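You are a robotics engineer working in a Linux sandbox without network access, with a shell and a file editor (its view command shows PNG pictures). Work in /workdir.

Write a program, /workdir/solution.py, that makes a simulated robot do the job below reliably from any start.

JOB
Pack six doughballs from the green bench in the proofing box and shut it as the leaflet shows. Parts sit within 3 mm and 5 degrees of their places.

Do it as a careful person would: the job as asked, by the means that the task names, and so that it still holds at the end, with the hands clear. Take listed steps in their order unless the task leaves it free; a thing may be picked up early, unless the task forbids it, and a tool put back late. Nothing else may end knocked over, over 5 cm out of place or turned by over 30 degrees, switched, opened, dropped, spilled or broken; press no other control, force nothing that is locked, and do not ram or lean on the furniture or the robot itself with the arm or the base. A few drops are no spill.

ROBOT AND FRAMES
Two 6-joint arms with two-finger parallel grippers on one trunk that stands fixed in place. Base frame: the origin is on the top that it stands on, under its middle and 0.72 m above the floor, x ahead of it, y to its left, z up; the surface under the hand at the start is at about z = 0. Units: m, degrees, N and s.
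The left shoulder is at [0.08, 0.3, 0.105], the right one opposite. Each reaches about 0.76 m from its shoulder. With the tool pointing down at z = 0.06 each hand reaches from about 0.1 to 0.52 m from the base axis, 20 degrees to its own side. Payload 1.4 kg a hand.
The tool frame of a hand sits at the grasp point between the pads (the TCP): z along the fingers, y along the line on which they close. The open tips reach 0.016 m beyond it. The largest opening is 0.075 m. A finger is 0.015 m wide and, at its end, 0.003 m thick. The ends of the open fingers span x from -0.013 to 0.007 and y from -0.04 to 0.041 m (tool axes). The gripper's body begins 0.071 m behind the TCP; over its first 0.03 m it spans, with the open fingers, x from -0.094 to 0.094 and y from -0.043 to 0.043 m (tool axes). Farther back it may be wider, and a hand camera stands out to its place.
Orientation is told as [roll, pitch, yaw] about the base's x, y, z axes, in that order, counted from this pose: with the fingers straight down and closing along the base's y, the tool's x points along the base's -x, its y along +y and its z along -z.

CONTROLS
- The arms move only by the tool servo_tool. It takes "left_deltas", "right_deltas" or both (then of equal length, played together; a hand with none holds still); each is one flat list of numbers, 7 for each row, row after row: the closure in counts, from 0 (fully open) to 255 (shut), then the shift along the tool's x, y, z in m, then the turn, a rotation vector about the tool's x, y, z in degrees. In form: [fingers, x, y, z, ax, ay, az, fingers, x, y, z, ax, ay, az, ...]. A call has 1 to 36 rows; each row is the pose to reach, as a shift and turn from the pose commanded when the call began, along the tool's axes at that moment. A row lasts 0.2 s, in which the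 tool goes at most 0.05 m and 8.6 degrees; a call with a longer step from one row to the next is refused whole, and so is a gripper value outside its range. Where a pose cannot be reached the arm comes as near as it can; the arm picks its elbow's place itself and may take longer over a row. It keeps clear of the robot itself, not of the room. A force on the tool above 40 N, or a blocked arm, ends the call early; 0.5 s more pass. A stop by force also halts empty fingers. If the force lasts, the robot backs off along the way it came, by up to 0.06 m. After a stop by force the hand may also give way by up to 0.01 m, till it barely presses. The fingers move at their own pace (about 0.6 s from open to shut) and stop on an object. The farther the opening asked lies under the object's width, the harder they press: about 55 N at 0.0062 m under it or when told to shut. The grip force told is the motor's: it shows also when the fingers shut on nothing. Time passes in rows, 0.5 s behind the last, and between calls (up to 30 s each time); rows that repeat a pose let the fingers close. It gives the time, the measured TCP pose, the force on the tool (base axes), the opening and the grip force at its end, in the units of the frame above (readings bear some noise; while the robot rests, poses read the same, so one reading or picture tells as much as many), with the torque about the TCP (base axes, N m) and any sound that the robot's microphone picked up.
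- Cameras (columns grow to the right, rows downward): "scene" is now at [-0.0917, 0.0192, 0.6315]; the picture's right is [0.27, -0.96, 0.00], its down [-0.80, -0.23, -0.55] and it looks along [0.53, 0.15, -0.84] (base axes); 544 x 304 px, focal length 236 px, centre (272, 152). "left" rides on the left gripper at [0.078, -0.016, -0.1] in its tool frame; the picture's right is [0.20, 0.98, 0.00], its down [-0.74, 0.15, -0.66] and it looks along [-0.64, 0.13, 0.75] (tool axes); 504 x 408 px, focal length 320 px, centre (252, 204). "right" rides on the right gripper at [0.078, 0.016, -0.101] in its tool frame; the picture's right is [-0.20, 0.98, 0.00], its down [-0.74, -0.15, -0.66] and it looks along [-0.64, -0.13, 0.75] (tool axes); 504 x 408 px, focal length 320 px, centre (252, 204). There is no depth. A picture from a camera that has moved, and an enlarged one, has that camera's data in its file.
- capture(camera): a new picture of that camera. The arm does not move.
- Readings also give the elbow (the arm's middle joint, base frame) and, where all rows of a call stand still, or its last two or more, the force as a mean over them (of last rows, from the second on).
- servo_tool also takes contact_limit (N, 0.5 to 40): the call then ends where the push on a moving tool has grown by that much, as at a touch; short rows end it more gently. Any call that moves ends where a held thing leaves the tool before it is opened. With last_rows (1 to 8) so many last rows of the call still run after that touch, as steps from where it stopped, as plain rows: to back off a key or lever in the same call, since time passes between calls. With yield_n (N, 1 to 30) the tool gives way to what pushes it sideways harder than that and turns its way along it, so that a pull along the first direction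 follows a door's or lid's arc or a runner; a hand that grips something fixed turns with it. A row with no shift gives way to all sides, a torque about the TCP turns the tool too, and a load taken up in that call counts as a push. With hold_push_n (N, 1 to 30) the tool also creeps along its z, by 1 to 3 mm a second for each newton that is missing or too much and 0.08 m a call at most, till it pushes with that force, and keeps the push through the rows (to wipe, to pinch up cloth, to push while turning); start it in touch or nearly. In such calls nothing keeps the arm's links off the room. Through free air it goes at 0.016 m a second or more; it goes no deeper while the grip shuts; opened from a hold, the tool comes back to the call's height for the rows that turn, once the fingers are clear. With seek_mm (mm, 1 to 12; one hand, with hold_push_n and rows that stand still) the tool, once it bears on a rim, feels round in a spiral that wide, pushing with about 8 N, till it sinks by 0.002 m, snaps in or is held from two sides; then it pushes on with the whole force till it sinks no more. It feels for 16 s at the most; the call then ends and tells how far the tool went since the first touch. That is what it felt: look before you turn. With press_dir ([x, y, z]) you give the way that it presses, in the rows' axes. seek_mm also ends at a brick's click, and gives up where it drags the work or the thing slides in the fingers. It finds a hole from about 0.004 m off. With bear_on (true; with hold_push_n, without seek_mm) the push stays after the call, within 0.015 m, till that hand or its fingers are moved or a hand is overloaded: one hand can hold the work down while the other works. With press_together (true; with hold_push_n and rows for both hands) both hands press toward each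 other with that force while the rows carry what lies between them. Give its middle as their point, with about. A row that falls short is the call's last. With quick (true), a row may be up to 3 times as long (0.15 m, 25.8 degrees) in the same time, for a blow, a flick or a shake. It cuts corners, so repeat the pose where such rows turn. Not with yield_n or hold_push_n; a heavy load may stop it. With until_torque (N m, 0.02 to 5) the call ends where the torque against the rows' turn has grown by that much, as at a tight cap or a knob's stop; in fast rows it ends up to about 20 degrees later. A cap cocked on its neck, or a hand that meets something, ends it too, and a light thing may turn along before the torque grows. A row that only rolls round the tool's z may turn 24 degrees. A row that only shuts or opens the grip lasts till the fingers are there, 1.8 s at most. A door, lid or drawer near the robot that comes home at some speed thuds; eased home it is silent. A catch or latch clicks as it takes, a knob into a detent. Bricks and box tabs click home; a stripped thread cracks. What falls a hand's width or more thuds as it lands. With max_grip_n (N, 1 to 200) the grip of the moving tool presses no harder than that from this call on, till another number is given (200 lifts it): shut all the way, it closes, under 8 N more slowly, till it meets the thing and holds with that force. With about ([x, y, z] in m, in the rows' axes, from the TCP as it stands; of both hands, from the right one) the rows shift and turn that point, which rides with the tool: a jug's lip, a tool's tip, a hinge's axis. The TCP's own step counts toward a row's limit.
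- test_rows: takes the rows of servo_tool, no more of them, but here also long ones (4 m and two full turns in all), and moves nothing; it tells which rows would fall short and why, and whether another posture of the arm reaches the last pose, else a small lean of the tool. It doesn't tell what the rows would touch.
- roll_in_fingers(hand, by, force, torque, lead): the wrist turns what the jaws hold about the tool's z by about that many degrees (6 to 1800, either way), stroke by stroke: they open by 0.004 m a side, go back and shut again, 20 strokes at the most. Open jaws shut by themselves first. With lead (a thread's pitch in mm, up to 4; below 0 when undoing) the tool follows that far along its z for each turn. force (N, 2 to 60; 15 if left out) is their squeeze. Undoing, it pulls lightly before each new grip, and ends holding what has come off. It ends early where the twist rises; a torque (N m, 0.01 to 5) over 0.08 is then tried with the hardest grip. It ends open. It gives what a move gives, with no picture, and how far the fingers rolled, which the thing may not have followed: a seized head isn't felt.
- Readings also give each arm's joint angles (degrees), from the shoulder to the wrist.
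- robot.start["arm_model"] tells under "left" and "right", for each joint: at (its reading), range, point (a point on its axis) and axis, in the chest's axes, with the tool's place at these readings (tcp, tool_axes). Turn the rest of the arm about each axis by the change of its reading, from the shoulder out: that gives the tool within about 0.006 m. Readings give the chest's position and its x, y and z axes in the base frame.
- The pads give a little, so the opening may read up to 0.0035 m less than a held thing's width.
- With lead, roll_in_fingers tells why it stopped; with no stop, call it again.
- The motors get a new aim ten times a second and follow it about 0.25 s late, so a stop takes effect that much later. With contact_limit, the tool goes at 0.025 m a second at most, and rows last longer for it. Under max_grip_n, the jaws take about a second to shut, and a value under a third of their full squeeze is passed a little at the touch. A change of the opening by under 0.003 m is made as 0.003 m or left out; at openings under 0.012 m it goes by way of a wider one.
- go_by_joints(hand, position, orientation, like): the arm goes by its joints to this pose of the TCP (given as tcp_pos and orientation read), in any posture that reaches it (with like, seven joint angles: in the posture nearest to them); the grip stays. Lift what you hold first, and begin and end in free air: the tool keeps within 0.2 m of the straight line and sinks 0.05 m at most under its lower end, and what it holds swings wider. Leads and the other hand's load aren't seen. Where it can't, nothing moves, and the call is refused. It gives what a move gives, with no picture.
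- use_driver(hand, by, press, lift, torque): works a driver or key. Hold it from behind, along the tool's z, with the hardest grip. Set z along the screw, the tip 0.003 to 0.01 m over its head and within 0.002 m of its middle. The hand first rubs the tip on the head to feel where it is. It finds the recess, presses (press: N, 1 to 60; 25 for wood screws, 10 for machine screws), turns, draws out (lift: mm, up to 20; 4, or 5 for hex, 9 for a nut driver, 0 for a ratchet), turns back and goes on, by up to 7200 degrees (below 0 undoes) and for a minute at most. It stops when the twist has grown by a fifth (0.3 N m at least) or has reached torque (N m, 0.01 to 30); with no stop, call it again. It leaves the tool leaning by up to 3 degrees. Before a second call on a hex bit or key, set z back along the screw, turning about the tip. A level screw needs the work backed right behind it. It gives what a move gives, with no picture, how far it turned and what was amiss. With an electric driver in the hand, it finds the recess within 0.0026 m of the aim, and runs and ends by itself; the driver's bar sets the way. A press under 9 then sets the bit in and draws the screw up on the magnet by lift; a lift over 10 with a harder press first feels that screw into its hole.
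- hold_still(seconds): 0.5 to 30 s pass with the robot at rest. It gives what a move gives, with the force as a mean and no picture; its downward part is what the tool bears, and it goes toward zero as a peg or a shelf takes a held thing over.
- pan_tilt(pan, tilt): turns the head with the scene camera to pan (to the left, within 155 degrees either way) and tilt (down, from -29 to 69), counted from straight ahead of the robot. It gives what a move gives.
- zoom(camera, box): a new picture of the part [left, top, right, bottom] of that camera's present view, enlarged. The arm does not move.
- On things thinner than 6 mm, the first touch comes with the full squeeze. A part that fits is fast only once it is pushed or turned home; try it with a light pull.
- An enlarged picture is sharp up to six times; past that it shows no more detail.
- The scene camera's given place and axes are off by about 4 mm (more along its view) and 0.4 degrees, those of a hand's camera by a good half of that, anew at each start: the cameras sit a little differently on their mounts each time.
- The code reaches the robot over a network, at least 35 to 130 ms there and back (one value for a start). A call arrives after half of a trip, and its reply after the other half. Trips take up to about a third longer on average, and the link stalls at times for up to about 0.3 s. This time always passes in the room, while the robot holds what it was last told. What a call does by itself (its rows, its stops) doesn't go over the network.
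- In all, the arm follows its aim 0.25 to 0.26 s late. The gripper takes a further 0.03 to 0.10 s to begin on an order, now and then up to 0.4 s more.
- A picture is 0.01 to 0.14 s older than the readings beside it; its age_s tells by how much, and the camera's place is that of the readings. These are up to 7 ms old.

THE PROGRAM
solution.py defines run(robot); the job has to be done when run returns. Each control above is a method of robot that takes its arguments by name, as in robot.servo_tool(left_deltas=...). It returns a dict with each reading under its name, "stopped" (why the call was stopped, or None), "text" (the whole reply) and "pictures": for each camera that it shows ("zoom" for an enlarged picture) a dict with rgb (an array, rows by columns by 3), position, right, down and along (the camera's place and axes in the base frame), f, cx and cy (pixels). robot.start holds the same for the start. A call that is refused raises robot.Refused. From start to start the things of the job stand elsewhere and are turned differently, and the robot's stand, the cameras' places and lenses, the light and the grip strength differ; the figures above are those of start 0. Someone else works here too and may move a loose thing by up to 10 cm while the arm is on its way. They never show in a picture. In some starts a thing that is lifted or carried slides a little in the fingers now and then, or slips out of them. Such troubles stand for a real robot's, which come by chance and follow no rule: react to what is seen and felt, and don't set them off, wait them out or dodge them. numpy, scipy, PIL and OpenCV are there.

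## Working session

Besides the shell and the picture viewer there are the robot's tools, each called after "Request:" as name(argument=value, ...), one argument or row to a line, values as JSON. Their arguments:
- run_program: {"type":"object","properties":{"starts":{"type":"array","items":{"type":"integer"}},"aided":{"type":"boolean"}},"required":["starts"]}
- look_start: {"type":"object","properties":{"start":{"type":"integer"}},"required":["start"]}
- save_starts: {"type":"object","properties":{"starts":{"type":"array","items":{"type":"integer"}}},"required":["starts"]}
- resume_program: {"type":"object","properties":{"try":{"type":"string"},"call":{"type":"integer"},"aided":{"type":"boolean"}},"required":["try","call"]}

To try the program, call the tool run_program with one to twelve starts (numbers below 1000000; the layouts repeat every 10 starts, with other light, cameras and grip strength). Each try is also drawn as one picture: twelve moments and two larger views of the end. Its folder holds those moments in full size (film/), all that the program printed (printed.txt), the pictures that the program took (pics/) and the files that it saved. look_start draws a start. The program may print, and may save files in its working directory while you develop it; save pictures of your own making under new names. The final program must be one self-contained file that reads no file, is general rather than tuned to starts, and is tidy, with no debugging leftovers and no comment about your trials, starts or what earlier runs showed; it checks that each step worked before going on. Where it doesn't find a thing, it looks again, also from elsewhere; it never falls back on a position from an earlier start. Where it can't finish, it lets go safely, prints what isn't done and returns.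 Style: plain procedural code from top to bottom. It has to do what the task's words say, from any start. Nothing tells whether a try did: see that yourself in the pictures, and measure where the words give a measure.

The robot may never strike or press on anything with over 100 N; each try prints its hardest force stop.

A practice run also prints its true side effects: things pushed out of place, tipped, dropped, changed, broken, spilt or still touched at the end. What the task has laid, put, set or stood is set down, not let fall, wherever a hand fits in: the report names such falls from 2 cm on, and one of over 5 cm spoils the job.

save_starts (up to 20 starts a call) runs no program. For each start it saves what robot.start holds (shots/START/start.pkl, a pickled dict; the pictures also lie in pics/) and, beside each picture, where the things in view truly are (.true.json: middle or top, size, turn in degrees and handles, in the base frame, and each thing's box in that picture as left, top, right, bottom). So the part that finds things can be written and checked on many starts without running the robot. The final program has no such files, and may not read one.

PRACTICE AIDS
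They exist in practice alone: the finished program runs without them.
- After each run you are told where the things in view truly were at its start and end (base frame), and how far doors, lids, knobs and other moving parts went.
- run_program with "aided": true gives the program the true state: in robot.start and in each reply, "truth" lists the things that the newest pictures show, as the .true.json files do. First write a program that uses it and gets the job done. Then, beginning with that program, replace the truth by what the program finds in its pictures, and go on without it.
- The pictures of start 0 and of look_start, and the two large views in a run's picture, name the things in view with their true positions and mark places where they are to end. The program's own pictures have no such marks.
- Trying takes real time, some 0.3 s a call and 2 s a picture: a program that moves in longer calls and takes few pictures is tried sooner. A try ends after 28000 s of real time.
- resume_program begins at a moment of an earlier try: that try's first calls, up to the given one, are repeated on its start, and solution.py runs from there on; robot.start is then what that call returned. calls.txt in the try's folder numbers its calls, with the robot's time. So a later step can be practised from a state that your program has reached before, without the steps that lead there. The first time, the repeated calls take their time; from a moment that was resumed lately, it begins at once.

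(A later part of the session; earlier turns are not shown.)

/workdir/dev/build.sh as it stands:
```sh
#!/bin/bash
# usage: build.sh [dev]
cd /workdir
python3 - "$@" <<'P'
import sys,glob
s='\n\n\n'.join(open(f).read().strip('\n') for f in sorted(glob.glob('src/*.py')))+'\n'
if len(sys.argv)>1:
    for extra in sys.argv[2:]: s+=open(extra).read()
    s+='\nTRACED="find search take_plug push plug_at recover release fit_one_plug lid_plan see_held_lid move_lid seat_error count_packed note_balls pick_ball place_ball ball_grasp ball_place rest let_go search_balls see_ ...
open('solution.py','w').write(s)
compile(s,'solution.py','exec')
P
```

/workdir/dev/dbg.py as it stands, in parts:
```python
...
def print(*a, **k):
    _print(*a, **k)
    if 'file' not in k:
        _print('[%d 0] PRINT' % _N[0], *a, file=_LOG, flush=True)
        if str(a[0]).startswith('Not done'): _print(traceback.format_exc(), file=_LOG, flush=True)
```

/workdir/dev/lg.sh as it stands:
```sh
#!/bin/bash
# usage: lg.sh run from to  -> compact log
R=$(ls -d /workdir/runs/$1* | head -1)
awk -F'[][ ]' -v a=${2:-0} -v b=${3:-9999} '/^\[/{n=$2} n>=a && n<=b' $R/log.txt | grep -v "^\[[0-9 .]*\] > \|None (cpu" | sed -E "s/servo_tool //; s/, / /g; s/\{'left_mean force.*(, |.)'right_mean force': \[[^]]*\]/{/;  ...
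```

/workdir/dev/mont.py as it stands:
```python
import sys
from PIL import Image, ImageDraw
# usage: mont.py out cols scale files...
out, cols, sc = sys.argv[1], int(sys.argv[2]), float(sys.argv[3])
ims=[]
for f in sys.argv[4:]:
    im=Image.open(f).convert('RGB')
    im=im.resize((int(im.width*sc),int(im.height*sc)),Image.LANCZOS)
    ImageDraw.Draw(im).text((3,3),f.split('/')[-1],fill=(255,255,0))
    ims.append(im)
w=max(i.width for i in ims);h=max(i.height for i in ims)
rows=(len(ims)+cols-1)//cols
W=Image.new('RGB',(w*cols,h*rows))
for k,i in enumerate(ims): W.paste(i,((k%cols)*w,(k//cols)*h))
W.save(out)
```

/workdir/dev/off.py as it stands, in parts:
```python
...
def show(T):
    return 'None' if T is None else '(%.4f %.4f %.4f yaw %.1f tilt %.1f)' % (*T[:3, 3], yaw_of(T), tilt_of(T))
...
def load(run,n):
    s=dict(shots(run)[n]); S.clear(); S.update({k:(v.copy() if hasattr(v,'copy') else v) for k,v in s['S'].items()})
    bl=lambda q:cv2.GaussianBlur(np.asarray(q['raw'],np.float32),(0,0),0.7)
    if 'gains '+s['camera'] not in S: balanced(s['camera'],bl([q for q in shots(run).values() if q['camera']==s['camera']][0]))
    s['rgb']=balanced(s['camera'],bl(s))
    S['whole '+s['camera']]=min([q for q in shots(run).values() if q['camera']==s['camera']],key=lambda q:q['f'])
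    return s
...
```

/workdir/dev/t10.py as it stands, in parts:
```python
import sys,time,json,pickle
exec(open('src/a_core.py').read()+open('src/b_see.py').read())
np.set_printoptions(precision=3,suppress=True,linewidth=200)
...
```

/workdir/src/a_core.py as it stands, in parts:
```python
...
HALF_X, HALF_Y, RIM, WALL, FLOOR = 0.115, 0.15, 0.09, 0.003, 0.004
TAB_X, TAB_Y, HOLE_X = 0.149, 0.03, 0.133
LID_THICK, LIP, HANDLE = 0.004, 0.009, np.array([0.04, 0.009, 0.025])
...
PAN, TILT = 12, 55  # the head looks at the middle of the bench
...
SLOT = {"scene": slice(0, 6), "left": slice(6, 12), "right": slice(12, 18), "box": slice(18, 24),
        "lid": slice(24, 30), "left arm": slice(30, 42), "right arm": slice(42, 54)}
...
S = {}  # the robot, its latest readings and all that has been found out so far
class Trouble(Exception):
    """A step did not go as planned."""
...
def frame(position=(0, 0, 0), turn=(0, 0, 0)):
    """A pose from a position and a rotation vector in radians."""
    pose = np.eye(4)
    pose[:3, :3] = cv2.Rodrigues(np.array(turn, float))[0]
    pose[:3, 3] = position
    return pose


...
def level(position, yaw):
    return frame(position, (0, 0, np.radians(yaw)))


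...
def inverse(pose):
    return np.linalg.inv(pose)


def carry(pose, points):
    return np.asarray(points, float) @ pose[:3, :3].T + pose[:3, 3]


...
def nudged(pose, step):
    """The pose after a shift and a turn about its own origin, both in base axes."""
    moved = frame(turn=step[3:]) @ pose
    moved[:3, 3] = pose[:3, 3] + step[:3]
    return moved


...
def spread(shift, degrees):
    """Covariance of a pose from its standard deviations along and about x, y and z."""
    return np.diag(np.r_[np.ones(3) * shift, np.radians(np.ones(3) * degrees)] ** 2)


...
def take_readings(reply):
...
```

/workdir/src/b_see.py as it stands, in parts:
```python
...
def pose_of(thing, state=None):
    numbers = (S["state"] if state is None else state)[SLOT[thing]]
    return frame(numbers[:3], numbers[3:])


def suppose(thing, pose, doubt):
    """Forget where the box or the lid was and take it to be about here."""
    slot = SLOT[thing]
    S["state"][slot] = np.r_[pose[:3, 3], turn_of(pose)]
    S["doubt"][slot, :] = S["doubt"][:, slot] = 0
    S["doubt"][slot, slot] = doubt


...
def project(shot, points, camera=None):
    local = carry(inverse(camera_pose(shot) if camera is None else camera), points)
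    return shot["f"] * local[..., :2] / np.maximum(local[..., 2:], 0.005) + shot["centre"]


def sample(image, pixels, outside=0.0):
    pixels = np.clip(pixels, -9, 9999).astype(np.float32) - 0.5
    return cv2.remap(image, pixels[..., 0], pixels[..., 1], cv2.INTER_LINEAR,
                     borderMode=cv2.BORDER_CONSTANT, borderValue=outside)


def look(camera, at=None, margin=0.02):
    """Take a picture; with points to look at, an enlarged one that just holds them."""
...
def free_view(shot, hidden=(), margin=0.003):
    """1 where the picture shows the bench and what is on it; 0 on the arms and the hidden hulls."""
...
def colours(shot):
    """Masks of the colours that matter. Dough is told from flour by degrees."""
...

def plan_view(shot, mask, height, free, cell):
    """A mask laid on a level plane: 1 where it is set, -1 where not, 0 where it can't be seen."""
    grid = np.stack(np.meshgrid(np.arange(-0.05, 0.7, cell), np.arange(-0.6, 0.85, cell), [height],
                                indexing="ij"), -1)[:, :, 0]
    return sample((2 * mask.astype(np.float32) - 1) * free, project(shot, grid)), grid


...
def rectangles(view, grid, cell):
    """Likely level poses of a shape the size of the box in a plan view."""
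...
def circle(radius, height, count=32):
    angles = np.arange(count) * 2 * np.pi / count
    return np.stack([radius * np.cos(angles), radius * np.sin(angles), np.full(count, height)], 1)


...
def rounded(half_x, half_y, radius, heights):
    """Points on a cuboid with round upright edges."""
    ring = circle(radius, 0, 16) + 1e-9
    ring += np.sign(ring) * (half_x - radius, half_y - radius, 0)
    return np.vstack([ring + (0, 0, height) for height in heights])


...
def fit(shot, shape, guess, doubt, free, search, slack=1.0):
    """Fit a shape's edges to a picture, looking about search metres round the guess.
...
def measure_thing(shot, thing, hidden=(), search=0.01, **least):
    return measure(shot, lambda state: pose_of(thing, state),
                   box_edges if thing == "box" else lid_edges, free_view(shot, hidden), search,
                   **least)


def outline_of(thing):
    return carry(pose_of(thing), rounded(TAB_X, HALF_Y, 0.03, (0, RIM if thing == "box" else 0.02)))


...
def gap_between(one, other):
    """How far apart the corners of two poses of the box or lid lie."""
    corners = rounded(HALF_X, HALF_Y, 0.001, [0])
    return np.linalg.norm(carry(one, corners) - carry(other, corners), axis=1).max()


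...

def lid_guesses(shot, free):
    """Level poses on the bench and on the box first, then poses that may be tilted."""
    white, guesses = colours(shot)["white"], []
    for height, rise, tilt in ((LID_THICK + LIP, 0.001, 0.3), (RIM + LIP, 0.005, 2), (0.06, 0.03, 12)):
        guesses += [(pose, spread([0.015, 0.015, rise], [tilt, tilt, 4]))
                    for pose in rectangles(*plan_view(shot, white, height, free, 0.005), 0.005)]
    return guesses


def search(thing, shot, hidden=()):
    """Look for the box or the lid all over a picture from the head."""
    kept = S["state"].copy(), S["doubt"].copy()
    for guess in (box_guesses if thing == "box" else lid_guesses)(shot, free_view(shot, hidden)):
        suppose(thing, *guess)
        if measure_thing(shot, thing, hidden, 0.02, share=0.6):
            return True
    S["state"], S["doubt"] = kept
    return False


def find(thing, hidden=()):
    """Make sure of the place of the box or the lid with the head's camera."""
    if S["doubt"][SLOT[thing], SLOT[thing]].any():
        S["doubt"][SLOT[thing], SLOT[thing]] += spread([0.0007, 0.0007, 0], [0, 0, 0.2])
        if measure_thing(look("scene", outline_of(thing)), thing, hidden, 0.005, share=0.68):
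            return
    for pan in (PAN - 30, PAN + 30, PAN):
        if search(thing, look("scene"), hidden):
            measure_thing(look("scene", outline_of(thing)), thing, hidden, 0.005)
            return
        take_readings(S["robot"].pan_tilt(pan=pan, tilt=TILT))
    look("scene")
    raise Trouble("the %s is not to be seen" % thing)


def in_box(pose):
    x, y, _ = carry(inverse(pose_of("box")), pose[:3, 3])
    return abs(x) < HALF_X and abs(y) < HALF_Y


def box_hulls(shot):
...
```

```bash
cd /workdir && for r in 028_start15 028_start17 028_start19 028_start11; do echo == $r; W=150 dev/lg.sh $r 0 190 | grep -A5 "max_grip_n': 4.5" | grep  " w \." | sed -E 's/.* left ([0-9]+) .* w (\.[0-9]+) ([0-9.]+) ?(stopped)?.*/\1:\2\/\3\4/; s/stopped/!/' | tr '\n' ' ' | sed 's/ 3:/\n3:/g'; echo; done; W=130 dev/lg.sh 028_start15 0 40 | grep "box\|left [0-9]" | cut -c1-120 | head -40
```

```text
== 028_start15
3:.0518/4.3 6:.0512/1.0! 6:.0508/2.0 26:.0505/1.5
3:.0508/3.8! 6:.0505/2.3 24:.0505/2.2
3:.053/3.1 6:.0496/4.1! 6:.0493/2.8 25:.0493/1.6
3:.0518/3.1 6:.0484/4.0! 6:.048/3.6 24:.048/1.8
3:.0508/3.7! 6:.0508/2.5 27:.0505/1.5
3:.0515/3.2 6:.0512/2.2 25:.0512/1.3 
== 028_start17
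3:.0518/3.9 6:.0486/4.6! 6:.0483/3.1 28:.0481/1.4
3:.0518/3.2 6:.0486/4.6! 6:.0483/2.9 27:.0481/1.8
3:.0527/3.4 6:.0494/4.4! 6:.0491/2.8 28:.0489/2.1
3:.0518/4.0 6:.0486/4.7! 6:.0483/3.2 26:.0481/1.9
3:.0518/3.6 6:.0486/3.9! 6:.0483/2.9 30:.0481/2.0
3:.0521/3.4 6:.0516/1.1! 6:.0494/1.9 6:.0494/2.2 28:.0494/1.5 
== 028_start19
3:.0518/3.7 6:.0484/4.3! 6:.0482/3.5 27:.048/2.3
3:.0518/4.1 6:.0485/4.6! 6:.0482/3.5 26:.048/1.7
3:.0527/3.1 6:.0493/3.7! 6:.0492/2.3 27:.049/1.9
3:.0519/3.6 6:.0485/4.6! 6:.0483/3.3 25:.0481/2.3
3:.0509/3.1! 6:.0507/2.7 29:.0506/1.8
3:.0507/4.0! 6:.0505/2.8 26:.0503/2.5 
== 028_start11
3:.0519/4.1 6:.0486/4.3! 6:.0494/2.8 26:.0493/2.0! 17:.0491/2.1
3:.0518/3.6 6:.0484/4.7! 6:.0493/2.7 26:.0491/2.1
3:.0518/3.8 6:.0484/4.5! 6:.0491/2.7 27:.049/1.4
3:.0518/3.4 6:.0484/4.5! 6:.0483/3.4 25:.0482/2.4
3:.0518/4.0 6:.0484/4.5! 6:.0482/3.4 29:.048/1.9
3:.0518/3.1 6:.0484/5.2! 6:.0483/2.4 26:.0482/2.0 
[1 .0] pan_tilt left 0 {'pan': 12 'tilt': 55} [.3982 .2973 .1314] [-.2 -.1 .3] F [.8 -.1 .0] w .075 .0 
[4 1.1] fit scene f196 box (.4009 .1708 .0032 yaw .1 tilt .2) n 610 share .80 step [-4.1 .8 3.2 .2 -.1 .1]
[5 1.1] fit scene f648 box (.4022 .1698 -.0029 yaw .2 tilt .2) n 775 share .98 step [ 2. 1. -2.9 -.1 .1 .1]
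[6 1.1] fit left f320 box (.3942 .1680 .0005 yaw -1.5 tilt 1.9) n 100 share .82 step [-8. -2.4 .5 -1. 1.6 -1.7]
[7 1.1] left 6 [.3189 .1723 .1479] [-.1 -7.7 -2.2] F [1.9 -1.5 1.0] w .075 .0 
[8 3.7] fit scene f659 box (.4021 .1700 .0000 yaw .1 tilt .0) n 28 share .05 step [ .1 -.2 . . . -. ]
[9 3.7] fit scene f196 box (.3452 .1458 .0001 yaw .9 tilt .0) n 419 share .74 step [.2 .8 .1 . . .9]
[10 3.7] fit scene f615 box (.3455 .1454 -.0006 yaw .7 tilt .0) n 493 share .85 step [ .3 -.2 -.6 . . -.2]
[11 3.7] fit left f320 box (.3448 .1437 -.0001 yaw .5 tilt .4) n 211 share .99 step [-.5 -1.7 -.1 -.5 -. -.2]
[12 3.7] left 11 [.213 .4509 .1431] [-1.5 .8 43.6] F [1.8 1.7 .9] w .075 .0 
[13 7.1] fit scene f615 box (.3454 .1457 -.0003 yaw .7 tilt .0) n 709 share .89 step [ .1 .1 -.3 . . -. ]
[15 7.1] left 10 [.302 .3904 .0924] [.4 2.4 84.1] F [-.8 .6 .6] w .075 .0 
[17 10.5] left 2 [.3082 .39 .0779] [.4 2.1 85.4] F [-.7 -.2 1.0] w .075 .0 
[18 12.1] left 6 [.3073 .389 .0285] [.5 1.8 85.2] F [-.1 .4 .1] w .075 .1 
[19 13.9] left 3 {'max_grip_n': 4.5} [.3076 .3893 .0277] [.5 1.9 85.4] F [-.8 .4 1.2] w .0518 4.3 {}
[20 16.3] left 6 [.3075 .3896 .0277] [.5 1.9 85.5] F [-.1 .4 -.1] w .0512 1.0 stopped in row 6 (left hand): the held thi
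[21 18.6] left 6 [.3075 .3896 .0277] [.5 1.9 85.5] F [-.7 .1 -.2] w .0508 2.0 {}
[22 21.0] left 26 [.3896 .068 .1401] [-.3 -7.9 -1.3] F [-4.1 4.5 -4.1] w .0505 1.5 
[24 27.1] fit scene f615 box (.3455 .1456 -.0001 yaw .7 tilt .0) n 397 share .88 step [ . -.1 . . . -. ]
[24 27.1] fit left f320 box (.3461 .1451 .0008 yaw .7 tilt .1) n 109 share .91 step [ .6 -.4 .9 .1 -.1 -. ]
[25 27.1] left 6 [.3898 .0772 .0419] [-.2 -8.2 -1.1] F [-.2 .2 -1.0] w .0505 1.4 
[26 29.3] left 2 [.3889 .0766 .0321] [-.2 -8.7 -1.3] F [2.3 -.3 .1] w .0508 1.8 
[27 30.3] left 3 [.3883 .0779 .031] [-.2 -8.6 -1.2] F [2.5 -.6 .9] w .0688 .1 {}
[28 31.6] left 7 [.3926 .0743 .1419] [-.3 -8.8 -1.3] F [-3.9 2.7 -2.4] w .0688 .1 
[29 33.6] left 15 [.2093 .4504 .1443] [-.9 1.1 43.5] F [1.3 .5 .1] w .0747 .1 
[30 37.2] fit scene f615 box (.3453 .1455 -.0002 yaw .8 tilt .0) n 712 share .90 step [-. .1 -.1 . . . ]
[32 37.2] left 10 [.2093 .3877 .0939] [.0 2.3 82.0] F [-.4 .2 .9] w .0747 .1 
[34 40.6] left 2 [.2123 .3877 .0787] [.4 2.1 86.3] F [1.1 1.8 .5] w .0747 .1 
[35 42.2] left 6 [.2117 .389 .0284] [.0 2.0 86.6] F [-.1 -.4 .7] w .0747 .1 
[36 44.0] left 3 {'max_grip_n': 4.5} [.2117 .3887 .0279] [.1 2.2 86.4] F [-2.1 -2.0 1.3] w .0508 3.8 stopped in row 3 (l
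[37 46.7] left 6 [.2116 .3886 .028] [.1 2.2 86.4] F [.4 .1 -.1] w .0505 2.3 {}
[38 48.5] left 24 [.3919 .1546 .1418] [-.7 -8.4 -.9] F [-3.1 1.9 -4.0] w .0505 2.2 
[40 54.0] fit scene f615 box (.3454 .1456 -.0001 yaw .8 tilt .0) n 578 share .90 step [. .1 . . . . ]
[40 54.0] fit left f320 box (.3454 .1456 -.0001 yaw .7 tilt .1) n 96 share .91 step [-. .1 -. .1 . -.1]
```

```bash
cd /workdir && W=190 dev/lg.sh 017_start19 132 160 | grep -v "test\|< find\|lid_plan" | cut -c1-190;  W=190 dev/lg.sh 017_start20 123 141 | grep -v "test\|< find\|lid_plan" | cut -c1-190; python3 dev/mont.py pics/a.png 2 1.2 runs/017_start19/ov/14[2-9]_scene.jpg runs/017_start19/ov/15[0-2]_scene.jpg runs/017_start20/ov/13[6-9]_scene.jpg
```

```text
[132 204.0] right 10 [.4072 -.2161 .1059] [.1 -38.4 12.2] F [.3 -1.4 .6] w .055 .1 
[133 207.4] fit scene f801 lid (.4240 -.2128 .0136 yaw 12.2 tilt .0) n 316 share .95 step [ .1 .1 -. . .1 -. ]
[134 207.4] fit right f320 lid (.4271 -.2089 .0190 yaw 12.3 tilt 2.6) n 226 share .97 step [ 3.1 3.9 5.4 1.4 -2.1 .1]
[135 207.4] right 1 [.4092 -.2147 .0847] [.5 -40.7 11.9] F [1.0 -.3 1.1] w .055 .0 
[136 208.5] fit scene f801 lid (.4240 -.2128 .0136 yaw 12.1 tilt .0) n 285 share .95 step [-. . -. . . -.]
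[137 208.5] fit right f320 lid (.4239 -.2127 .0141 yaw 12.2 tilt .1) n 208 share .98 step [-.1 .1 .5 .1 -. . ]
[138 208.5] right 3 [.4078 -.2141 .0649] [1.4 -40.7 11.6] F [-2.9 -.7 -1.1] w .055 .0 
[139 209.9] right 3 [.4096 -.2143 .0405] [1.4 -40.7 11.5] F [-.7 -.6 .8] w .055 .1 
[140 211.2] right 3 {'max_grip_n': 200} [.409 -.2141 .0394] [1.3 -40.6 11.6] F [1.4 .3 2.5] w .0177 53.4 {}
[141 212.8] right 8 [.4018 -.2164 .156] [1.2 -39.1 11.6] F [-1.5 -.3 -5.0] w .0177 53.0 
[142 214.9] fit scene f750 lid (.4155 -.2133 .1294 yaw 12.1 tilt 1.8) n 228 share .79 step [-2.6 1.5 .4 -. .2 -. ]
[143 214.9] fit scene f682 box (.4154 .1599 -.0001 yaw 3.0 tilt .0) n 723 share .91 step [ .1 . -. -. -. -. ]
[144 214.9] right 23 [.4005 -.022 .1697] [2.2 -41.9 25.2] F [.2 -.7 .6] w .0 41.0 stopped in row 13 (right hand): the held thing left the tool {'stopped in row 13 (right hand)': 'the held th
[145 218.7] right 12 [.3892 .1363 .1638] [2.4 -40.9 36.4] F [-2.5 -4.0 -2.5] w .0 40.9 
[145 221.6] < see_held_lid RAISED Trouble('the lid slipped from the fingers')
[145 221.6] < move_lid RAISED Trouble('the lid slipped from the fingers')
[145 0] PRINT trying again as the lid slipped from the fingers
[146 221.6] right 3 [.3886 .136 .1626] [2.4 -40.8 36.5] F [-1.9 -1.7 -1.8] w .018 .1 {}
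[147 223.0] right 1 [.3893 .1369 .1699] [2.6 -41.2 36.4] F [-.8 -.4 .2] w .018 .2 
[148 223.7] right 24 [.2631 -.3576 .1476] [-.3 -2.0 -15.4] F [2.5 .4 1.2] w .018 .0 
[149 229.1] fit scene f649 lid (.4063 .1435 .1342 yaw 37.0 tilt 1.9) n 58 share .13 step [ .3 1.6 -.6 1.6 -.9 -.7]
[150 229.1] fit scene f240 lid (.4345 -.0910 .0129 yaw 8.1 tilt .1) n 129 share .29 step [-.5 -6. -.1 .1 -.1 .1]
[150 229.1] fit scene f240 lid (.4710 -.0581 .0129 yaw -74.1 tilt .1) n 127 share .29 step [-9. -3.1 -.1 .1 . -2.1]
[150 229.1] fit scene f240 lid (.4668 -.1093 .0130 yaw -77.2 tilt .1) n 110 share .25 step [-13.2 .7 -. -. .1 2.8]
[150 229.1] fit scene f240 lid (.3747 -.0705 .1012 yaw -73.9 tilt 2.0) n 122 share .28 step [-10.3 -.5 2.2 -2. -.6 -1.9]
[150 229.1] fit scene f240 lid (.3444 -.0836 .1035 yaw -79.3 tilt 2.1) n 91 share .21 step [ 9.4 1.4 4.5 .5 2.1 -3.3]
[150 229.1] fit scene f240 lid (.4155 -.0584 .1005 yaw -74.2 tilt 2.5) n 122 share .28 step [-19.5 -3.4 1.5 -1.8 1.8 -2.3]
[150 229.1] fit scene f240 lid (.4352 -.0778 .0502 yaw 10.5 tilt 10.6) n 232 share .53 step [10.2 -2.8 -9.8 10.6 -.7 10.6]
[150 229.1] fit scene f240 lid (.4196 -.0288 .0679 yaw -10.4 tilt 8.5) n 192 share .44 step [19.6 1.2 7.9 -8.3 1.7 5.6]
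[150 229.1] fit scene f240 lid (.3622 -.1057 .0706 yaw -76.8 tilt 14.4) n 128 share .29 step [-17.8 -5.7 10.6 13.5 -4.9 2.4]
[150 229.1] < search False 
[151 229.1] pan_tilt left 0 {'pan': -18 'tilt': 55} [.2089 .4398 .1457] [.6 3.9 40.7] F [-.2 -.7 -.5] w .075 .0 
[152 231.6] fit scene f240 lid (.4429 -.0968 .0127 yaw 15.8 tilt .1) n 150 share .34 step [ 2.9 -11.8 -.3 .1 -. 3.8]
[152 231.6] fit scene f240 lid (.4694 -.0532 .0130 yaw -73.7 tilt .1) n 131 share .30 step [-5.6 -8.2 . .1 -. -1.7]
[152 231.6] fit scene f240 lid (.4664 -.1097 .0129 yaw -76.8 tilt .1) n 104 share .24 step [-18.6 .3 -.1 . . 3.2]
[152 231.6] fit scene f240 lid (.3760 -.0721 .1023 yaw -72.2 tilt .9) n 123 share .28 step [-9. -2.1 3.3 -.9 -.1 -4.2]
[152 231.6] fit scene f240 lid (.3221 -.0919 .0975 yaw -70.2 tilt .7) n 94 share .21 step [-12.9 -6.9 -1.5 -.4 -.6 1.8]
[152 231.6] fit scene f240 lid (.3818 -.1047 .0960 yaw 7.7 tilt 2.0) n 166 share .38 step [ 1.8 15.3 -3. -.6 1.9 7.8]
[152 231.6] fit scene f240 lid (.4056 -.0891 .0699 yaw 17.0 tilt 18.7) n 440 share 1.00 step [-19.4 -14.1 9.9 18.2 -4.3 17.9]
[152 231.6] < search True 
[153 231.6] fit scene f691 lid (.4059 -.0890 .0697 yaw 16.9 tilt 18.7) n 414 share .94 step [-.2 .2 -.1 . .1 -. ]
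[154 231.6] fit scene f570 box (.4164 .1590 -.0001 yaw 2.9 tilt .0) n 596 share .91 step [ .6 -1.1 -.1 -. -. -. ]
[154 231.6] < seat_error .2933079470157306 
[155 231.6] right 16 [.3846 -.0973 .1675] [26.9 -45.1 1.2] F [-1.9 -1.4 -.5] w .055 .1 
[156 236.4] fit scene f694 lid (.4043 -.0885 .0699 yaw 17.0 tilt 18.7) n 315 share .95 step [-.2 .2 .1 . . . ]
[157 236.4] fit right f320 lid (.4067 -.0877 .0678 yaw 17.1 tilt 18.9) n 216 share .96 step [ 2.3 .8 -2.1 .2 -. .1]
[158 236.4] right 1 [.3891 -.0961 .1405] [26.9 -45.1 .7] F [-.1 -.5 1.8] w .055 .1 
[159 237.4] fit scene f691 lid (.4043 -.0881 .0696 yaw 17.0 tilt 18.7) n 283 share .92 step [-.1 . . . . -. ]
[160 237.4] fit right f320 lid (.4047 -.0884 .0695 yaw 17.0 tilt 18.7) n 222 share .97 step [ .3 -.2 -.1 . . -. ]
[123 182.1] fit right f320 lid (.3522 -.1816 .0131 yaw 2.8 tilt .0) n 216 share .97 step [ .1 -.6 . . .1 -.1]
[124 182.1] right 3 [.3384 -.1856 .0543] [-.2 -36.4 4.8] F [-1.0 .8 1.7] w .055 .1 
[125 183.5] right 3 [.3363 -.1858 .0289] [-.6 -35.9 5.2] F [.1 -1.4 1.9] w .055 .1 
[126 184.7] right 1 [.338 -.1851 .0287] [-.4 -36.3 5.0] F [1.2 .8 1.1] w .055 .2 
[127 185.5] right 3 {'max_grip_n': 200} [.3375 -.185 .0283] [-.3 -36.4 5.0] F [2.0 .8 .2] w .0176 54.8 {}
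[128 187.0] right 8 [.3339 -.1861 .1457] [-.9 -35.0 5.7] F [-.3 -1.1 -5.6] w .0176 54.8 
[129 189.2] fit scene f611 lid (.3465 -.1829 .1297 yaw 3.0 tilt 1.7) n 224 share .95 step [-.5 .2 .3 -.1 .1 -.2]
[130 189.2] fit scene f646 box (.4080 .1621 -.0001 yaw -2.5 tilt .0) n 771 share .91 step [ .1 . -.1 . -. . ]
[131 189.2] right 21 [.3807 .0523 .1603] [-.2 -38.4 26.5] F [-.5 -.1 -.7] w .0 42.4 stopped in row 15 (right hand): the held thing left the tool {'stopped in row 15 (right hand)': 'the held 
[132 193.5] right 7 [.387 .1304 .1528] [.3 -37.0 33.7] F [-2.7 -4.8 -2.3] w .0 42.2 
[132 195.5] < see_held_lid RAISED Trouble('the lid slipped from the fingers')
[132 195.5] < move_lid RAISED Trouble('the lid slipped from the fingers')
[132 0] PRINT trying again as the lid slipped from the fingers
[133 195.5] right 3 [.3869 .1307 .1527] [-.2 -36.8 34.6] F [-1.0 -2.8 -.7] w .018 .0 {}
[134 196.8] right 1 [.387 .1312 .158] [-.2 -36.9 34.5] F [-2.8 -5.0 -2.0] w .018 .0 
[135 197.6] right 22 [.2672 -.3542 .1447] [1.1 1.9 -13.7] F [.2 .4 .8] w .018 .0 
[136 202.6] fit scene f654 lid (.3986 .1461 .1337 yaw 32.4 tilt .6) n 70 share .16 step [ 1.4 1.3 -2.3 -.4 -.5 .7]
[137 202.6] fit scene f190 lid (.4138 -.0863 .0130 yaw -74.4 tilt .1) n 143 share .33 step [ 3.8 -1.3 -. . . -2.4]
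[137 202.6] fit scene f190 lid (.3801 -.1317 .0130 yaw 15.0 tilt .1) n 172 share .39 step [-4.9 -1.7 . .1 -.1 -1. ]
[137 202.6] fit scene f190 lid (.4216 -.1342 .0131 yaw -76.5 tilt .0) n 97 share .22 step [-13.4 .8 .1 . . -.5]
[137 202.6] fit scene f190 lid (.3290 -.0940 .1008 yaw -74.3 tilt 2.5) n 133 share .30 step [-1. 1. 1.8 -2.4 .8 -2.3]
[137 202.6] fit scene f190 lid (.3568 -.0857 .1001 yaw -74.7 tilt 3.3) n 132 share .30 step [-23.2 -5.7 1.1 -1.2 3.1 -2.7]
[137 202.6] fit scene f190 lid (.2854 -.1088 .1042 yaw -76.8 tilt 1.2) n 96 share .22 step [ 5.4 1.2 5.2 -1.2 .3 -.8]
[137 202.6] fit scene f190 lid (.3584 -.0942 .0786 yaw -71.2 tilt 13.0) n 146 share .33 step [-6.6 5.8 18.6 5.3 11.8 -2.5]
[137 202.6] fit scene f190 lid (.3567 -.1139 .0660 yaw 17.3 tilt 17.3) n 439 share 1.00 step [-13.3 36.1 6. 17.1 -2.8 14. ]
[137 202.6] < search True 
[138 202.6] fit scene f654 lid (.3572 -.1148 .0653 yaw 17.3 tilt 17.3) n 417 share .95 step [ .4 . -.7 . -.1 . ]
[139 202.6] fit scene f646 box (.4086 .1610 -.0001 yaw -2.6 tilt .0) n 665 share .94 step [ .1 -. -.1 -. -. -. ]
[139 202.6] < seat_error .34334931609497804 
[140 202.6] right 13 [.3431 -.1281 .1479] [21.8 -40.5 6.3] F [-1.8 -1.2 -1.8] w .055 .0 
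[141 207.1] fit scene f654 lid (.3572 -.1149 .0653 yaw 17.2 tilt 17.2) n 299 share .93 step [ . -. -.1 -.1 -. -. ]
```

View /workdir/pics/a.png

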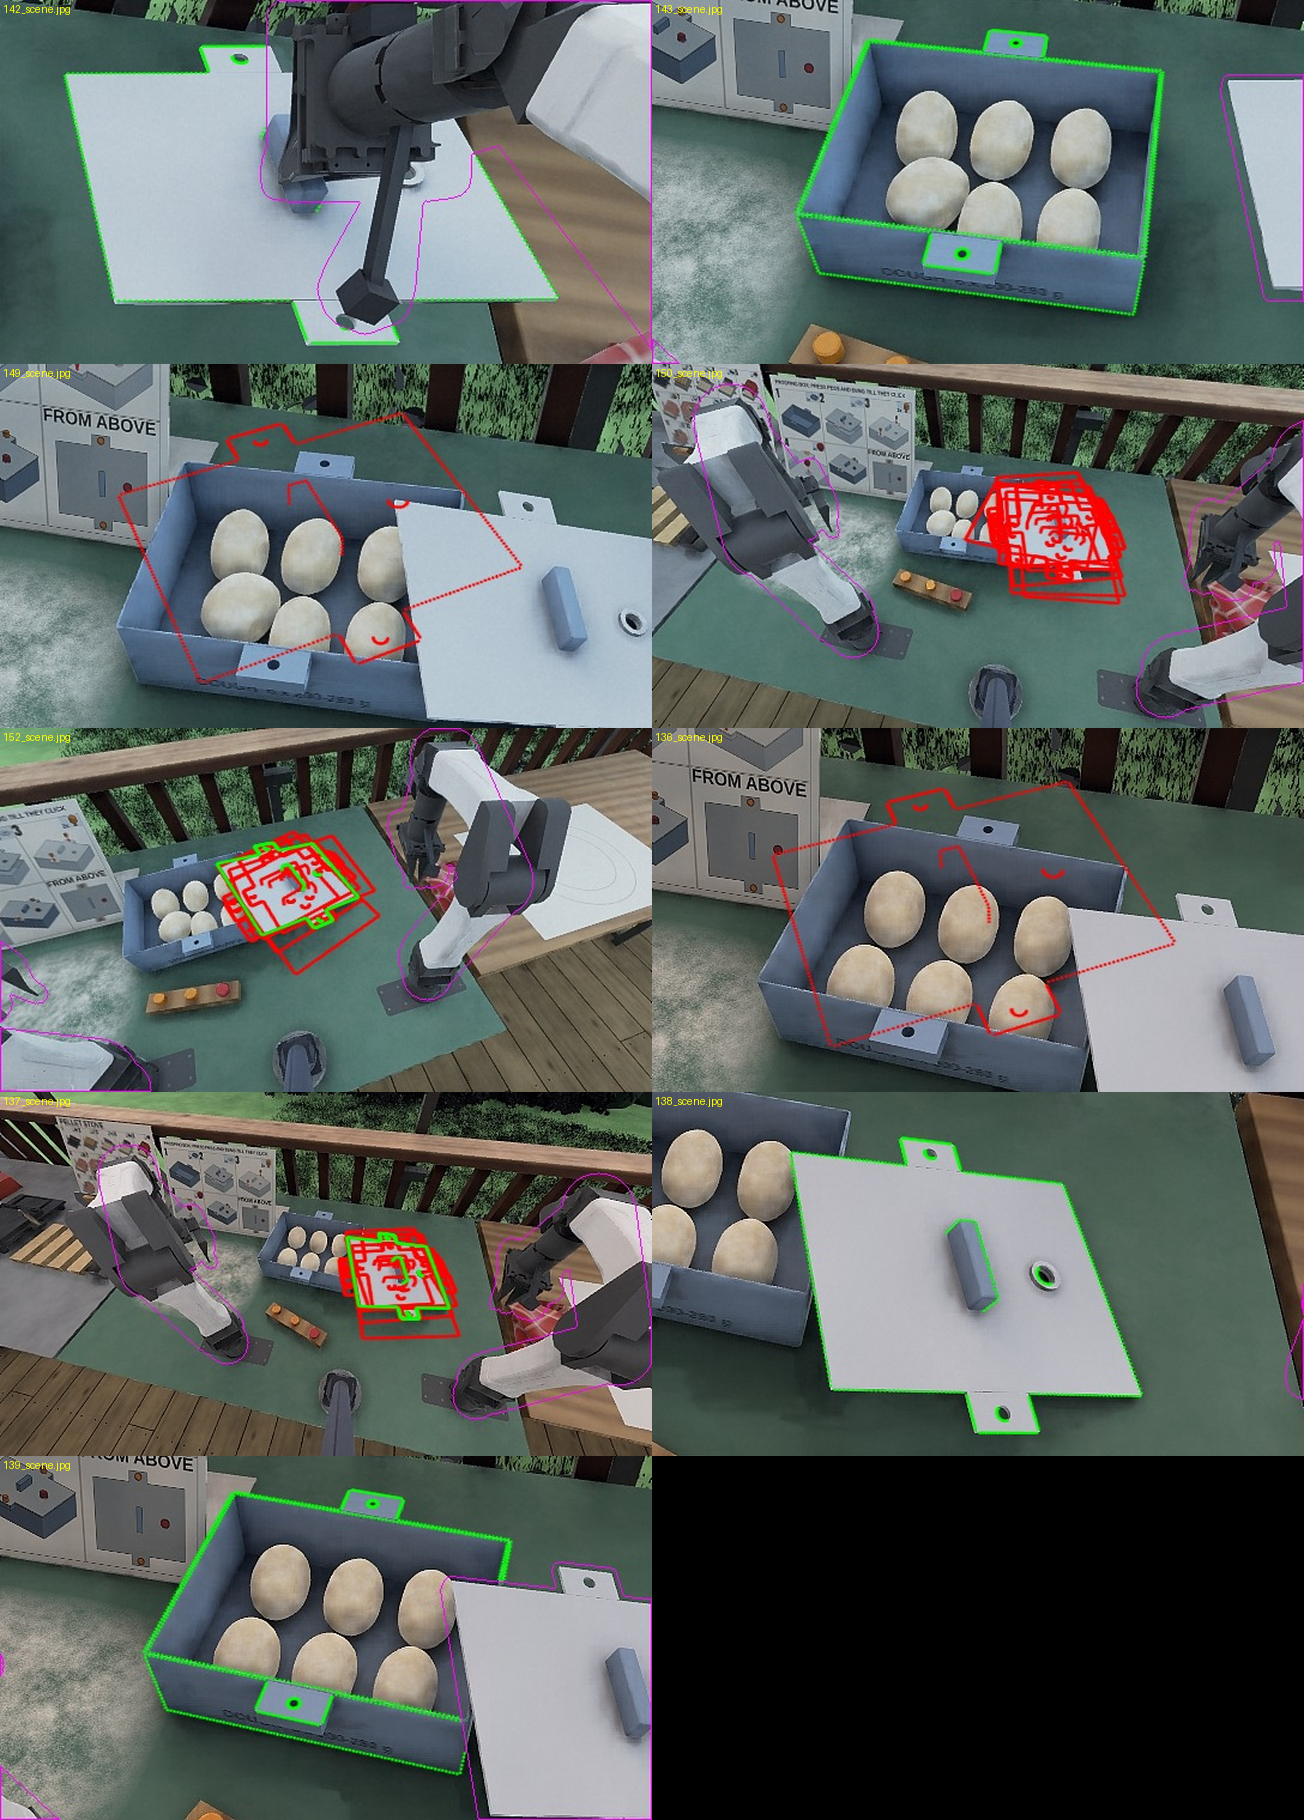

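```bash
cd /workdir; W=170 dev/lg.sh 017_start18 0 400 | grep -B22 -A12 "PRINT trying" | grep -v "test\|< find\|lid_plan\|pan_tilt" | cut -c1-150
```

```text
[153 222.8] fit left f320 lid (.3961 .1479 .1015 yaw 37.2 tilt .2) n 190 share .91 step [ 1. 1.5 -1.2 .2 .1 .2]
[154 222.8] left 2 [.3963 .1523 .1663] [.8 -18.9 37.2] F [.5 -.5 1.5] w .054 .1 
[155 224.2] fit scene f651 lid (.3954 .1468 .1024 yaw 36.9 tilt .0) n 259 share .87 step [-.1 -.1 .1 -. . -. ]
[156 224.2] fit left f320 lid (.3959 .1469 .1024 yaw 37.2 tilt .1) n 185 share .93 step [.5 .1 .1 .1 . .2]
[157 224.2] left 3 [.3943 .1522 .1446] [1.5 -18.6 36.8] F [1.5 -1.1 1.1] w .054 .1 
[158 225.7] left 1 [.3957 .1511 .1455] [1.2 -18.7 36.9] F [.0 .7 -1.1] w .054 .1 
[159 226.6] left 3 [.3964 .1508 .1201] [.8 -18.9 37.1] F [2.8 -2.5 1.6] w .054 .1 
[160 227.8] left 3 {'max_grip_n': 200} [.3972 .1506 .1205] [.7 -18.8 37.2] F [-1.3 .8 -.6] w .0178 59.6 {}
[161 229.3] left 2 [.3972 .1521 .142] [.8 -18.7 37.3] F [-3.2 1.5 -4.9] w .0178 59.9 
[162 230.4] fit scene f644 lid (.3956 .1472 .1237 yaw 37.2 tilt .3) n 246 share .89 step [ .3 -1.2 -.2 .1 -.4 .1]
[163 230.4] fit scene f666 box (.4054 .1629 .0003 yaw 1.9 tilt .0) n 207 share .88 step [ . -.2 .3 . -. -. ]
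[164 230.4] left 7 [.4053 .1667 .1422] [.2 -17.5 2.3] F [2.8 -.8 -1.3] w .0178 60.1 
[165 232.8] fit scene f731 lid (.4041 .1635 .1233 yaw 2.0 tilt 1.4) n 262 share .92 step [ .8 .6 -1. .4 .6 -.1]
[166 232.8] fit scene f663 box (.4053 .1626 -.0002 yaw 1.8 tilt .0) n 196 share .67 step [-. -.2 -.2 -. -. -.1]
[167 232.8] < search False 
[169 234.8] < search False 
[171 236.9] < search False 
[173 238.8] < move_lid RAISED Trouble('the box is not to be seen')
[173 0] PRINT trying again as the box is not to be seen
[174 238.8] left 8 [.3976 .1496 .1479] [.1 -18.3 36.9] F [1.4 -.4 -1.7] w .0178 60.3 
[175 241.1] left 6 {'contact_limit': 10} [.3983 .1491 .1214] [.6 -18.5 36.7] F [2.2 -1.5 -.6] w .0178 59.7 
[176 242.9] left 3 [.3992 .1485 .123] [.0 -18.8 37.1] F [-1.0 .6 -.7] w .0358 .0 {}
[177 244.4] left 2 [.4013 .1473 .1458] [-.5 -19.0 37.2] F [-2.6 2.6 -1.0] w .0358 .1 
[178 245.4] left 15 [.2089 .4457 .1454] [-.1 1.7 45.8] F [.7 .0 .2] w .0358 .0 
[179 249.0] fit scene f731 lid (.4049 .1641 .1231 yaw 1.8 tilt .9) n 55 share .12 step [ .9 .6 -.2 .1 -.8 -.1]
[180 249.0] fit scene f195 lid (.4778 .1350 .0131 yaw 36.4 tilt .0) n 169 share .38 step [-2.2 . .1 . -. .4]
[180 249.0] fit scene f195 lid (.4550 .2257 .0133 yaw -53.2 tilt .1) n 137 share .31 step [ . .7 .3 -. -.1 -1.2]
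[180 249.0] fit scene f195 lid (.4475 .1764 .0132 yaw 36.6 tilt .1) n 158 share .36 step [ 2.5 1.4 .2 .1 -.1 .6]
[180 249.0] fit scene f195 lid (.3960 .1459 .1033 yaw 36.7 tilt .2) n 434 share .98 step [-4. .9 4.3 -. -.2 .7]
[180 249.0] < search True 
[181 249.0] fit scene f651 lid (.3968 .1459 .1022 yaw 36.6 tilt .1) n 418 share .95 step [ .7 . -1. . .1 -.1]
```

```bash
cd /workdir && python3 - <<'E'
s=open('src/b_see.py').read()
i=s.index('def lid_guesses('); j=s.index('def in_box(')
s=s[:i]+'''def lid_guesses(shot, free):
    """Level poses on the bench and on the box first, then poses that lean on the box."""
    white, guesses = colours(shot)["white"], []
    for height, rise in ((LID_THICK + LIP, 0.001), (RIM + LIP, 0.005)):
        guesses += [(pose, spread([0.015, 0.015, rise], [350 * rise, 350 * rise, 4]))
                    for pose in rectangles(*plan_view(shot, white, height, free, 0.005), 0.005)]
    for pose in rectangles(*plan_view(shot, white, 0.065, free, 0.005), 0.005):
        for axis in circle(np.radians(18), 0, 4):
            doubt = spread(0.02, 10)
            leaning = fit(shot, lid_edges, nudged(pose, np.r_[0, 0, 0, axis]), doubt, free, 0.03)
            guesses.append((leaning["pose"], doubt))
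    return guesses


def search(thing, shot, hidden=()):
    """Look for the box or the lid all over a picture from the head."""
    kept = S["state"].copy(), S["doubt"].copy()
    for guess in (box_guesses if thing == "box" else lid_guesses)(shot, free_view(shot, hidden)):
        suppose(thing, *guess)
        if measure_thing(shot, thing, hidden, 0.02, share=0.6 if thing == "box" else 0.7):
            return True
    S["state"], S["doubt"] = kept
    return False


def find(thing, hidden=()):
    """Make sure of the place of the box or the lid with the head's camera."""
    known = S["doubt"][SLOT[thing], SLOT[thing]].any()
    if known:
        S["doubt"][SLOT[thing], SLOT[thing]] += spread([0.0007, 0.0007, 0], [0, 0, 0.2])
        if measure_thing(look("scene", outline_of(thing)), thing, hidden, 0.005, share=0.68):
            return
    for pan in (PAN - 30, PAN + 30, PAN):
        found = search(thing, look("scene"), hidden)
        if found or known:
            if measure_thing(look("scene", outline_of(thing)), thing, hidden, 0.007) or found:
                return
        take_readings(S["robot"].pan_tilt(pan=pan, tilt=TILT))
    look("scene")
    raise Trouble("the %s is not to be seen" % thing)


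'''+s[j:]
open('src/b_see.py','w').write(s)
E
cat > dev/t26.py <<'E'
exec(open('/workdir/dev/off.py').read())
for run,n in (('017_start19',150),('017_start19',152),('017_start20',137),('017_start18',180)):
    s=load(run,n); t=time.time(); free=free_view(s)
    G=lid_guesses(s,free)
    print(run,n,len(G),['%.2f'%fit(s,lid_edges,g,d,free,0.02)['share'] for g,d in G])
    print(search('lid',s),show(pose_of('lid')),time.time()-t)
E
python3 dev/t26.py; python3 dev/mont.py pics/a.png 2 1.2 runs/017_start18/ov/16[36]_scene.jpg
```

```text
017_start19 150 18 ['0.28', '0.29', '0.25', '0.28', '0.20', '0.28', '0.27', '0.46', '0.33', '0.28', '0.31', '0.26', '0.26', '0.28', '0.99', '0.99', '0.99', '0.99']
True (0.4035 -0.0877 0.0721 yaw 17.1 tilt 18.8) 3.186828136444092
017_start19 152 18 ['0.34', '0.30', '0.17', '0.28', '0.21', '0.38', '1.00', '1.00', '1.00', '1.00', '1.00', '1.00', '1.00', '1.00', '0.44', '0.44', '0.45', '0.40']
True (0.4053 -0.0891 0.0703 yaw 17.0 tilt 18.7) 2.803178310394287
017_start20 137 18 ['0.33', '0.39', '0.22', '0.31', '0.32', '0.22', '0.39', '0.48', '0.34', '0.26', '0.33', '0.23', '0.22', '0.33', '0.41', '0.44', '0.42', '0.44']
False (0.3973 0.1448 0.1360 yaw 31.7 tilt 0.3) 3.411057472229004
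017_start18 180 18 ['0.38', '0.31', '0.36', '0.98', '0.32', '0.28', '0.98', '0.98', '0.98', '0.98', '0.35', '0.29', '0.43', '0.27', '0.36', '0.35', '0.37', '0.37']
True (0.3960 0.1459 0.1033 yaw 36.7 tilt 0.2) 2.536406993865967
```

View /workdir/pics/a.png

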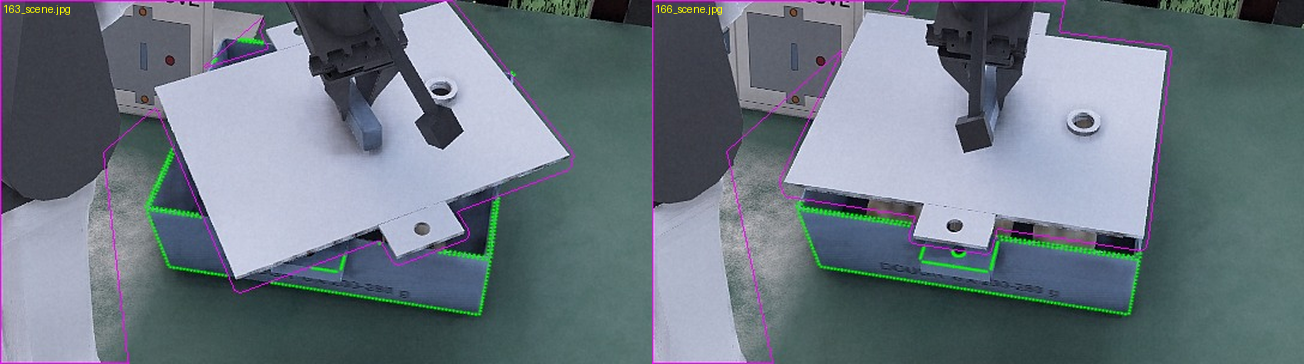

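```bash
cd /workdir && python3 - <<'E'
s=open('src/b_see.py').read()
s=s.replace('''def plan_view(shot, mask, height, free, cell):
    """A mask laid on a level plane: 1 where it is set, -1 where not, 0 where it can't be seen."""''','''def plan_view(shot, mask, height, free, cell, tipped=np.eye(4)):
    """A mask laid on a plane: 1 where it is set, -1 where not, 0 where it can't be seen."""''')
s=s.replace('''    return sample((2 * mask.astype(np.float32) - 1) * free, project(shot, grid)), grid''','''    pixels = project(shot, carry(tipped, grid))
    return sample((2 * mask.astype(np.float32) - 1) * free, pixels), grid''')
i=s.index('def lid_guesses('); j=s.index('def search(')
s=s[:i]+'''def lid_guesses(shot, free):
    """Level poses on the bench and on the box first, then poses that lean on the box."""
    white = colours(shot)["white"]
    for height, rise, tilt in ((LID_THICK + LIP, 0.001, 0.3), (RIM + LIP, 0.005, 2)):
        for pose in rectangles(*plan_view(shot, white, height, free, 0.005), 0.005):
            yield pose, spread([0.015, 0.015, rise], [tilt, tilt, 4])
    for middle in rectangles(*plan_view(shot, white, 0.065, free, 0.005), 0.005)[:1]:
        for axis in circle(np.radians(20), 0, 8):
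            tipped, doubt = nudged(middle, np.r_[0, 0, 0, axis]) @ inverse(middle), spread(0.02, 10)
            for pose in rectangles(*plan_view(shot, white, 0.065, free, 0.005, tipped), 0.005)[:2]:
                yield fit(shot, lid_edges, tipped @ pose, doubt, free, 0.03)["pose"], doubt


'''+s[j:]
open('src/b_see.py','w').write(s)
E
cat > dev/t26.py <<'E'
exec(open('/workdir/dev/off.py').read())
for run,n in (('017_start19',150),('017_start19',152),('017_start20',137),('017_start18',180)):
    s=load(run,n); t=time.time(); free=free_view(s)
    print(run,n,['%.1f'%fit(s,lid_edges,g,d,free,0.02)['share'] for g,d in lid_guesses(s,free)])
    print(search('lid',s),show(pose_of('lid')),time.time()-t)
# synthetic
rng=np.random.default_rng(0); ok=0
for k in range(20):
    s=load('017_start20',137); im=s['rgb'].copy()
    search('lid',s); old=pose_of('lid')
    outline=np.array([(-HALF_X,-HALF_Y),(HALF_X,-HALF_Y),(HALF_X,-TAB_Y),(TAB_X,-TAB_Y),(TAB_X,TAB_Y),(HALF_X,TAB_Y),(HALF_X,HALF_Y),(-HALF_X,HALF_Y),(-HALF_X,TAB_Y),(-TAB_X,TAB_Y),(-TAB_X,-TAB_Y),(-HALF_X,-TAB_Y)]); outline=np.c_[outline,np.zeros(12)]
    poly=lambda T,P,c:cv2.fillPoly(im,[((project(s,carry(T,P))-.5)*16).round().astype(np.int32)],c,cv2.LINE_AA,4)
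    im=im.clip(0,255).astype(np.uint8)
    poly(old,outline*1.12,(85,112,98))
    a=rng.uniform(0,6.28); tl=np.radians(rng.uniform(8,35))
    T=frame((rng.uniform(.3,.45),rng.uniform(-.15,.1),rng.uniform(.05,.09)),(tl*np.cos(a),tl*np.sin(a),0))@level((0,0,0),rng.uniform(-20,50))
    poly(T,outline,(190,190,192))
    h=cv2.convexHull(((project(s,carry(T,rounded(.04,.009,.002,(0,.025))))-.5)*16).round().astype(np.int32)); cv2.fillPoly(im,[h],(90,105,140),cv2.LINE_AA,4)
    s['rgb']=cv2.GaussianBlur(im.astype(np.float32),(0,0),0.7)
    r=search('lid',s); g=gap_between(T,pose_of('lid')); ok+=r and g<0.015
    if not(r and g<0.015): print(r,show(T),show(pose_of('lid')))
print(ok)
E
python3 dev/t26.py
```

```text
017_start19 150 ['0.3', '0.3', '0.2', '0.3', '0.2', '0.3', '1.0', '0.2', '0.5', '1.0', '0.4', '0.4', '0.3', '0.3', '0.3', '0.2', '0.3', '0.6', '1.0', '0.3', '1.0', '0.5']
True (0.4035 -0.0877 0.0721 yaw 17.1 tilt 18.8) 3.897426128387451
017_start19 152 ['0.3', '0.3', '0.2', '0.3', '0.2', '0.4', '1.0', '0.3', '0.5', '1.0', '0.5', '0.5', '0.4', '0.3', '0.3', '0.5', '0.3', '0.5', '1.0', '0.5', '1.0', '0.4']
True (0.4053 -0.0891 0.0703 yaw 17.0 tilt 18.7) 3.703037738800049
017_start20 137 ['0.3', '0.4', '0.2', '0.3', '0.3', '0.2', '1.0', '0.6', '1.0', '0.5', '0.5', '0.4', '0.5', '0.5', '0.3', '0.4', '0.3', '0.3', '0.3', '0.4', '1.0', '0.4']
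True (0.3564 -0.1138 0.0664 yaw 17.3 tilt 17.3) 4.060727596282959
017_start18 180 ['0.4', '0.3', '0.4', '1.0', '0.3', '0.3', '0.6', '1.0', '1.0', '0.6', '0.4', '1.0', '1.0', '0.4', '1.0', '0.4', '1.0', '1.0', '1.0', '1.0', '1.0', '1.0']
True (0.3960 0.1459 0.1032 yaw 36.7 tilt 0.2) 3.4558141231536865
True (0.3815 0.0838 0.0826 yaw -16.6 tilt 27.7) (0.3717 0.0827 0.0950 yaw -16.7 tilt 27.8)
True (0.4094 -0.1061 0.0845 yaw 17.7 tilt 8.9) (0.3996 -0.1037 0.0963 yaw 17.8 tilt 8.4)
True (0.3042 -0.1189 0.0768 yaw 25.7 tilt 19.4) (0.2951 -0.1159 0.0903 yaw 25.9 tilt 19.5)
True (0.4496 0.0952 0.0774 yaw 26.3 tilt 18.4) (0.4395 0.0944 0.0877 yaw 26.7 tilt 18.7)
True (0.3203 0.0304 0.0710 yaw 2.9 tilt 18.5) (0.3121 0.0312 0.0822 yaw 2.9 tilt 19.2)
True (0.4401 -0.0606 0.0729 yaw 1.4 tilt 32.0) (0.4282 -0.0577 0.0858 yaw 1.3 tilt 32.9)
False (0.4181 -0.0902 0.0851 yaw -11.6 tilt 30.5) (0.3564 -0.1138 0.0664 yaw 17.3 tilt 17.3)
True (0.3676 0.0491 0.0592 yaw -17.0 tilt 12.1) (0.3572 0.0493 0.0729 yaw -17.2 tilt 12.5)
True (0.3136 -0.0049 0.0619 yaw 26.4 tilt 13.4) (0.3072 -0.0047 0.0725 yaw 26.8 tilt 12.4)
False (0.3548 -0.1236 0.0752 yaw 48.9 tilt 33.4) (0.3564 -0.1138 0.0664 yaw 17.3 tilt 17.3)
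True (0.3750 -0.0437 0.0748 yaw 46.2 tilt 33.8) (0.3651 -0.0426 0.0878 yaw 46.7 tilt 33.6)
True (0.4137 -0.0256 0.0712 yaw 33.2 tilt 20.4) (0.4011 -0.0250 0.0860 yaw 33.2 tilt 20.5)
True (0.4067 0.0830 0.0546 yaw 28.0 tilt 27.8) (0.3972 0.0820 0.0668 yaw 28.4 tilt 26.7)
False (0.4335 0.0556 0.0692 yaw 1.4 tilt 34.3) (0.3564 -0.1138 0.0664 yaw 17.3 tilt 17.3)
True (0.3399 -0.0153 0.0677 yaw 49.4 tilt 32.9) (0.3310 -0.0156 0.0791 yaw 49.4 tilt 32.3)
True (0.3922 -0.1429 0.0788 yaw -15.7 tilt 27.8) (0.3827 -0.1405 0.0897 yaw -15.8 tilt 27.8)
True (0.4394 -0.1335 0.0837 yaw -16.6 tilt 21.8) (0.4305 -0.1315 0.0929 yaw -16.3 tilt 22.6)
3
```

```bash
cd /workdir && dev/build.sh dev
```

```text
(no output)
```

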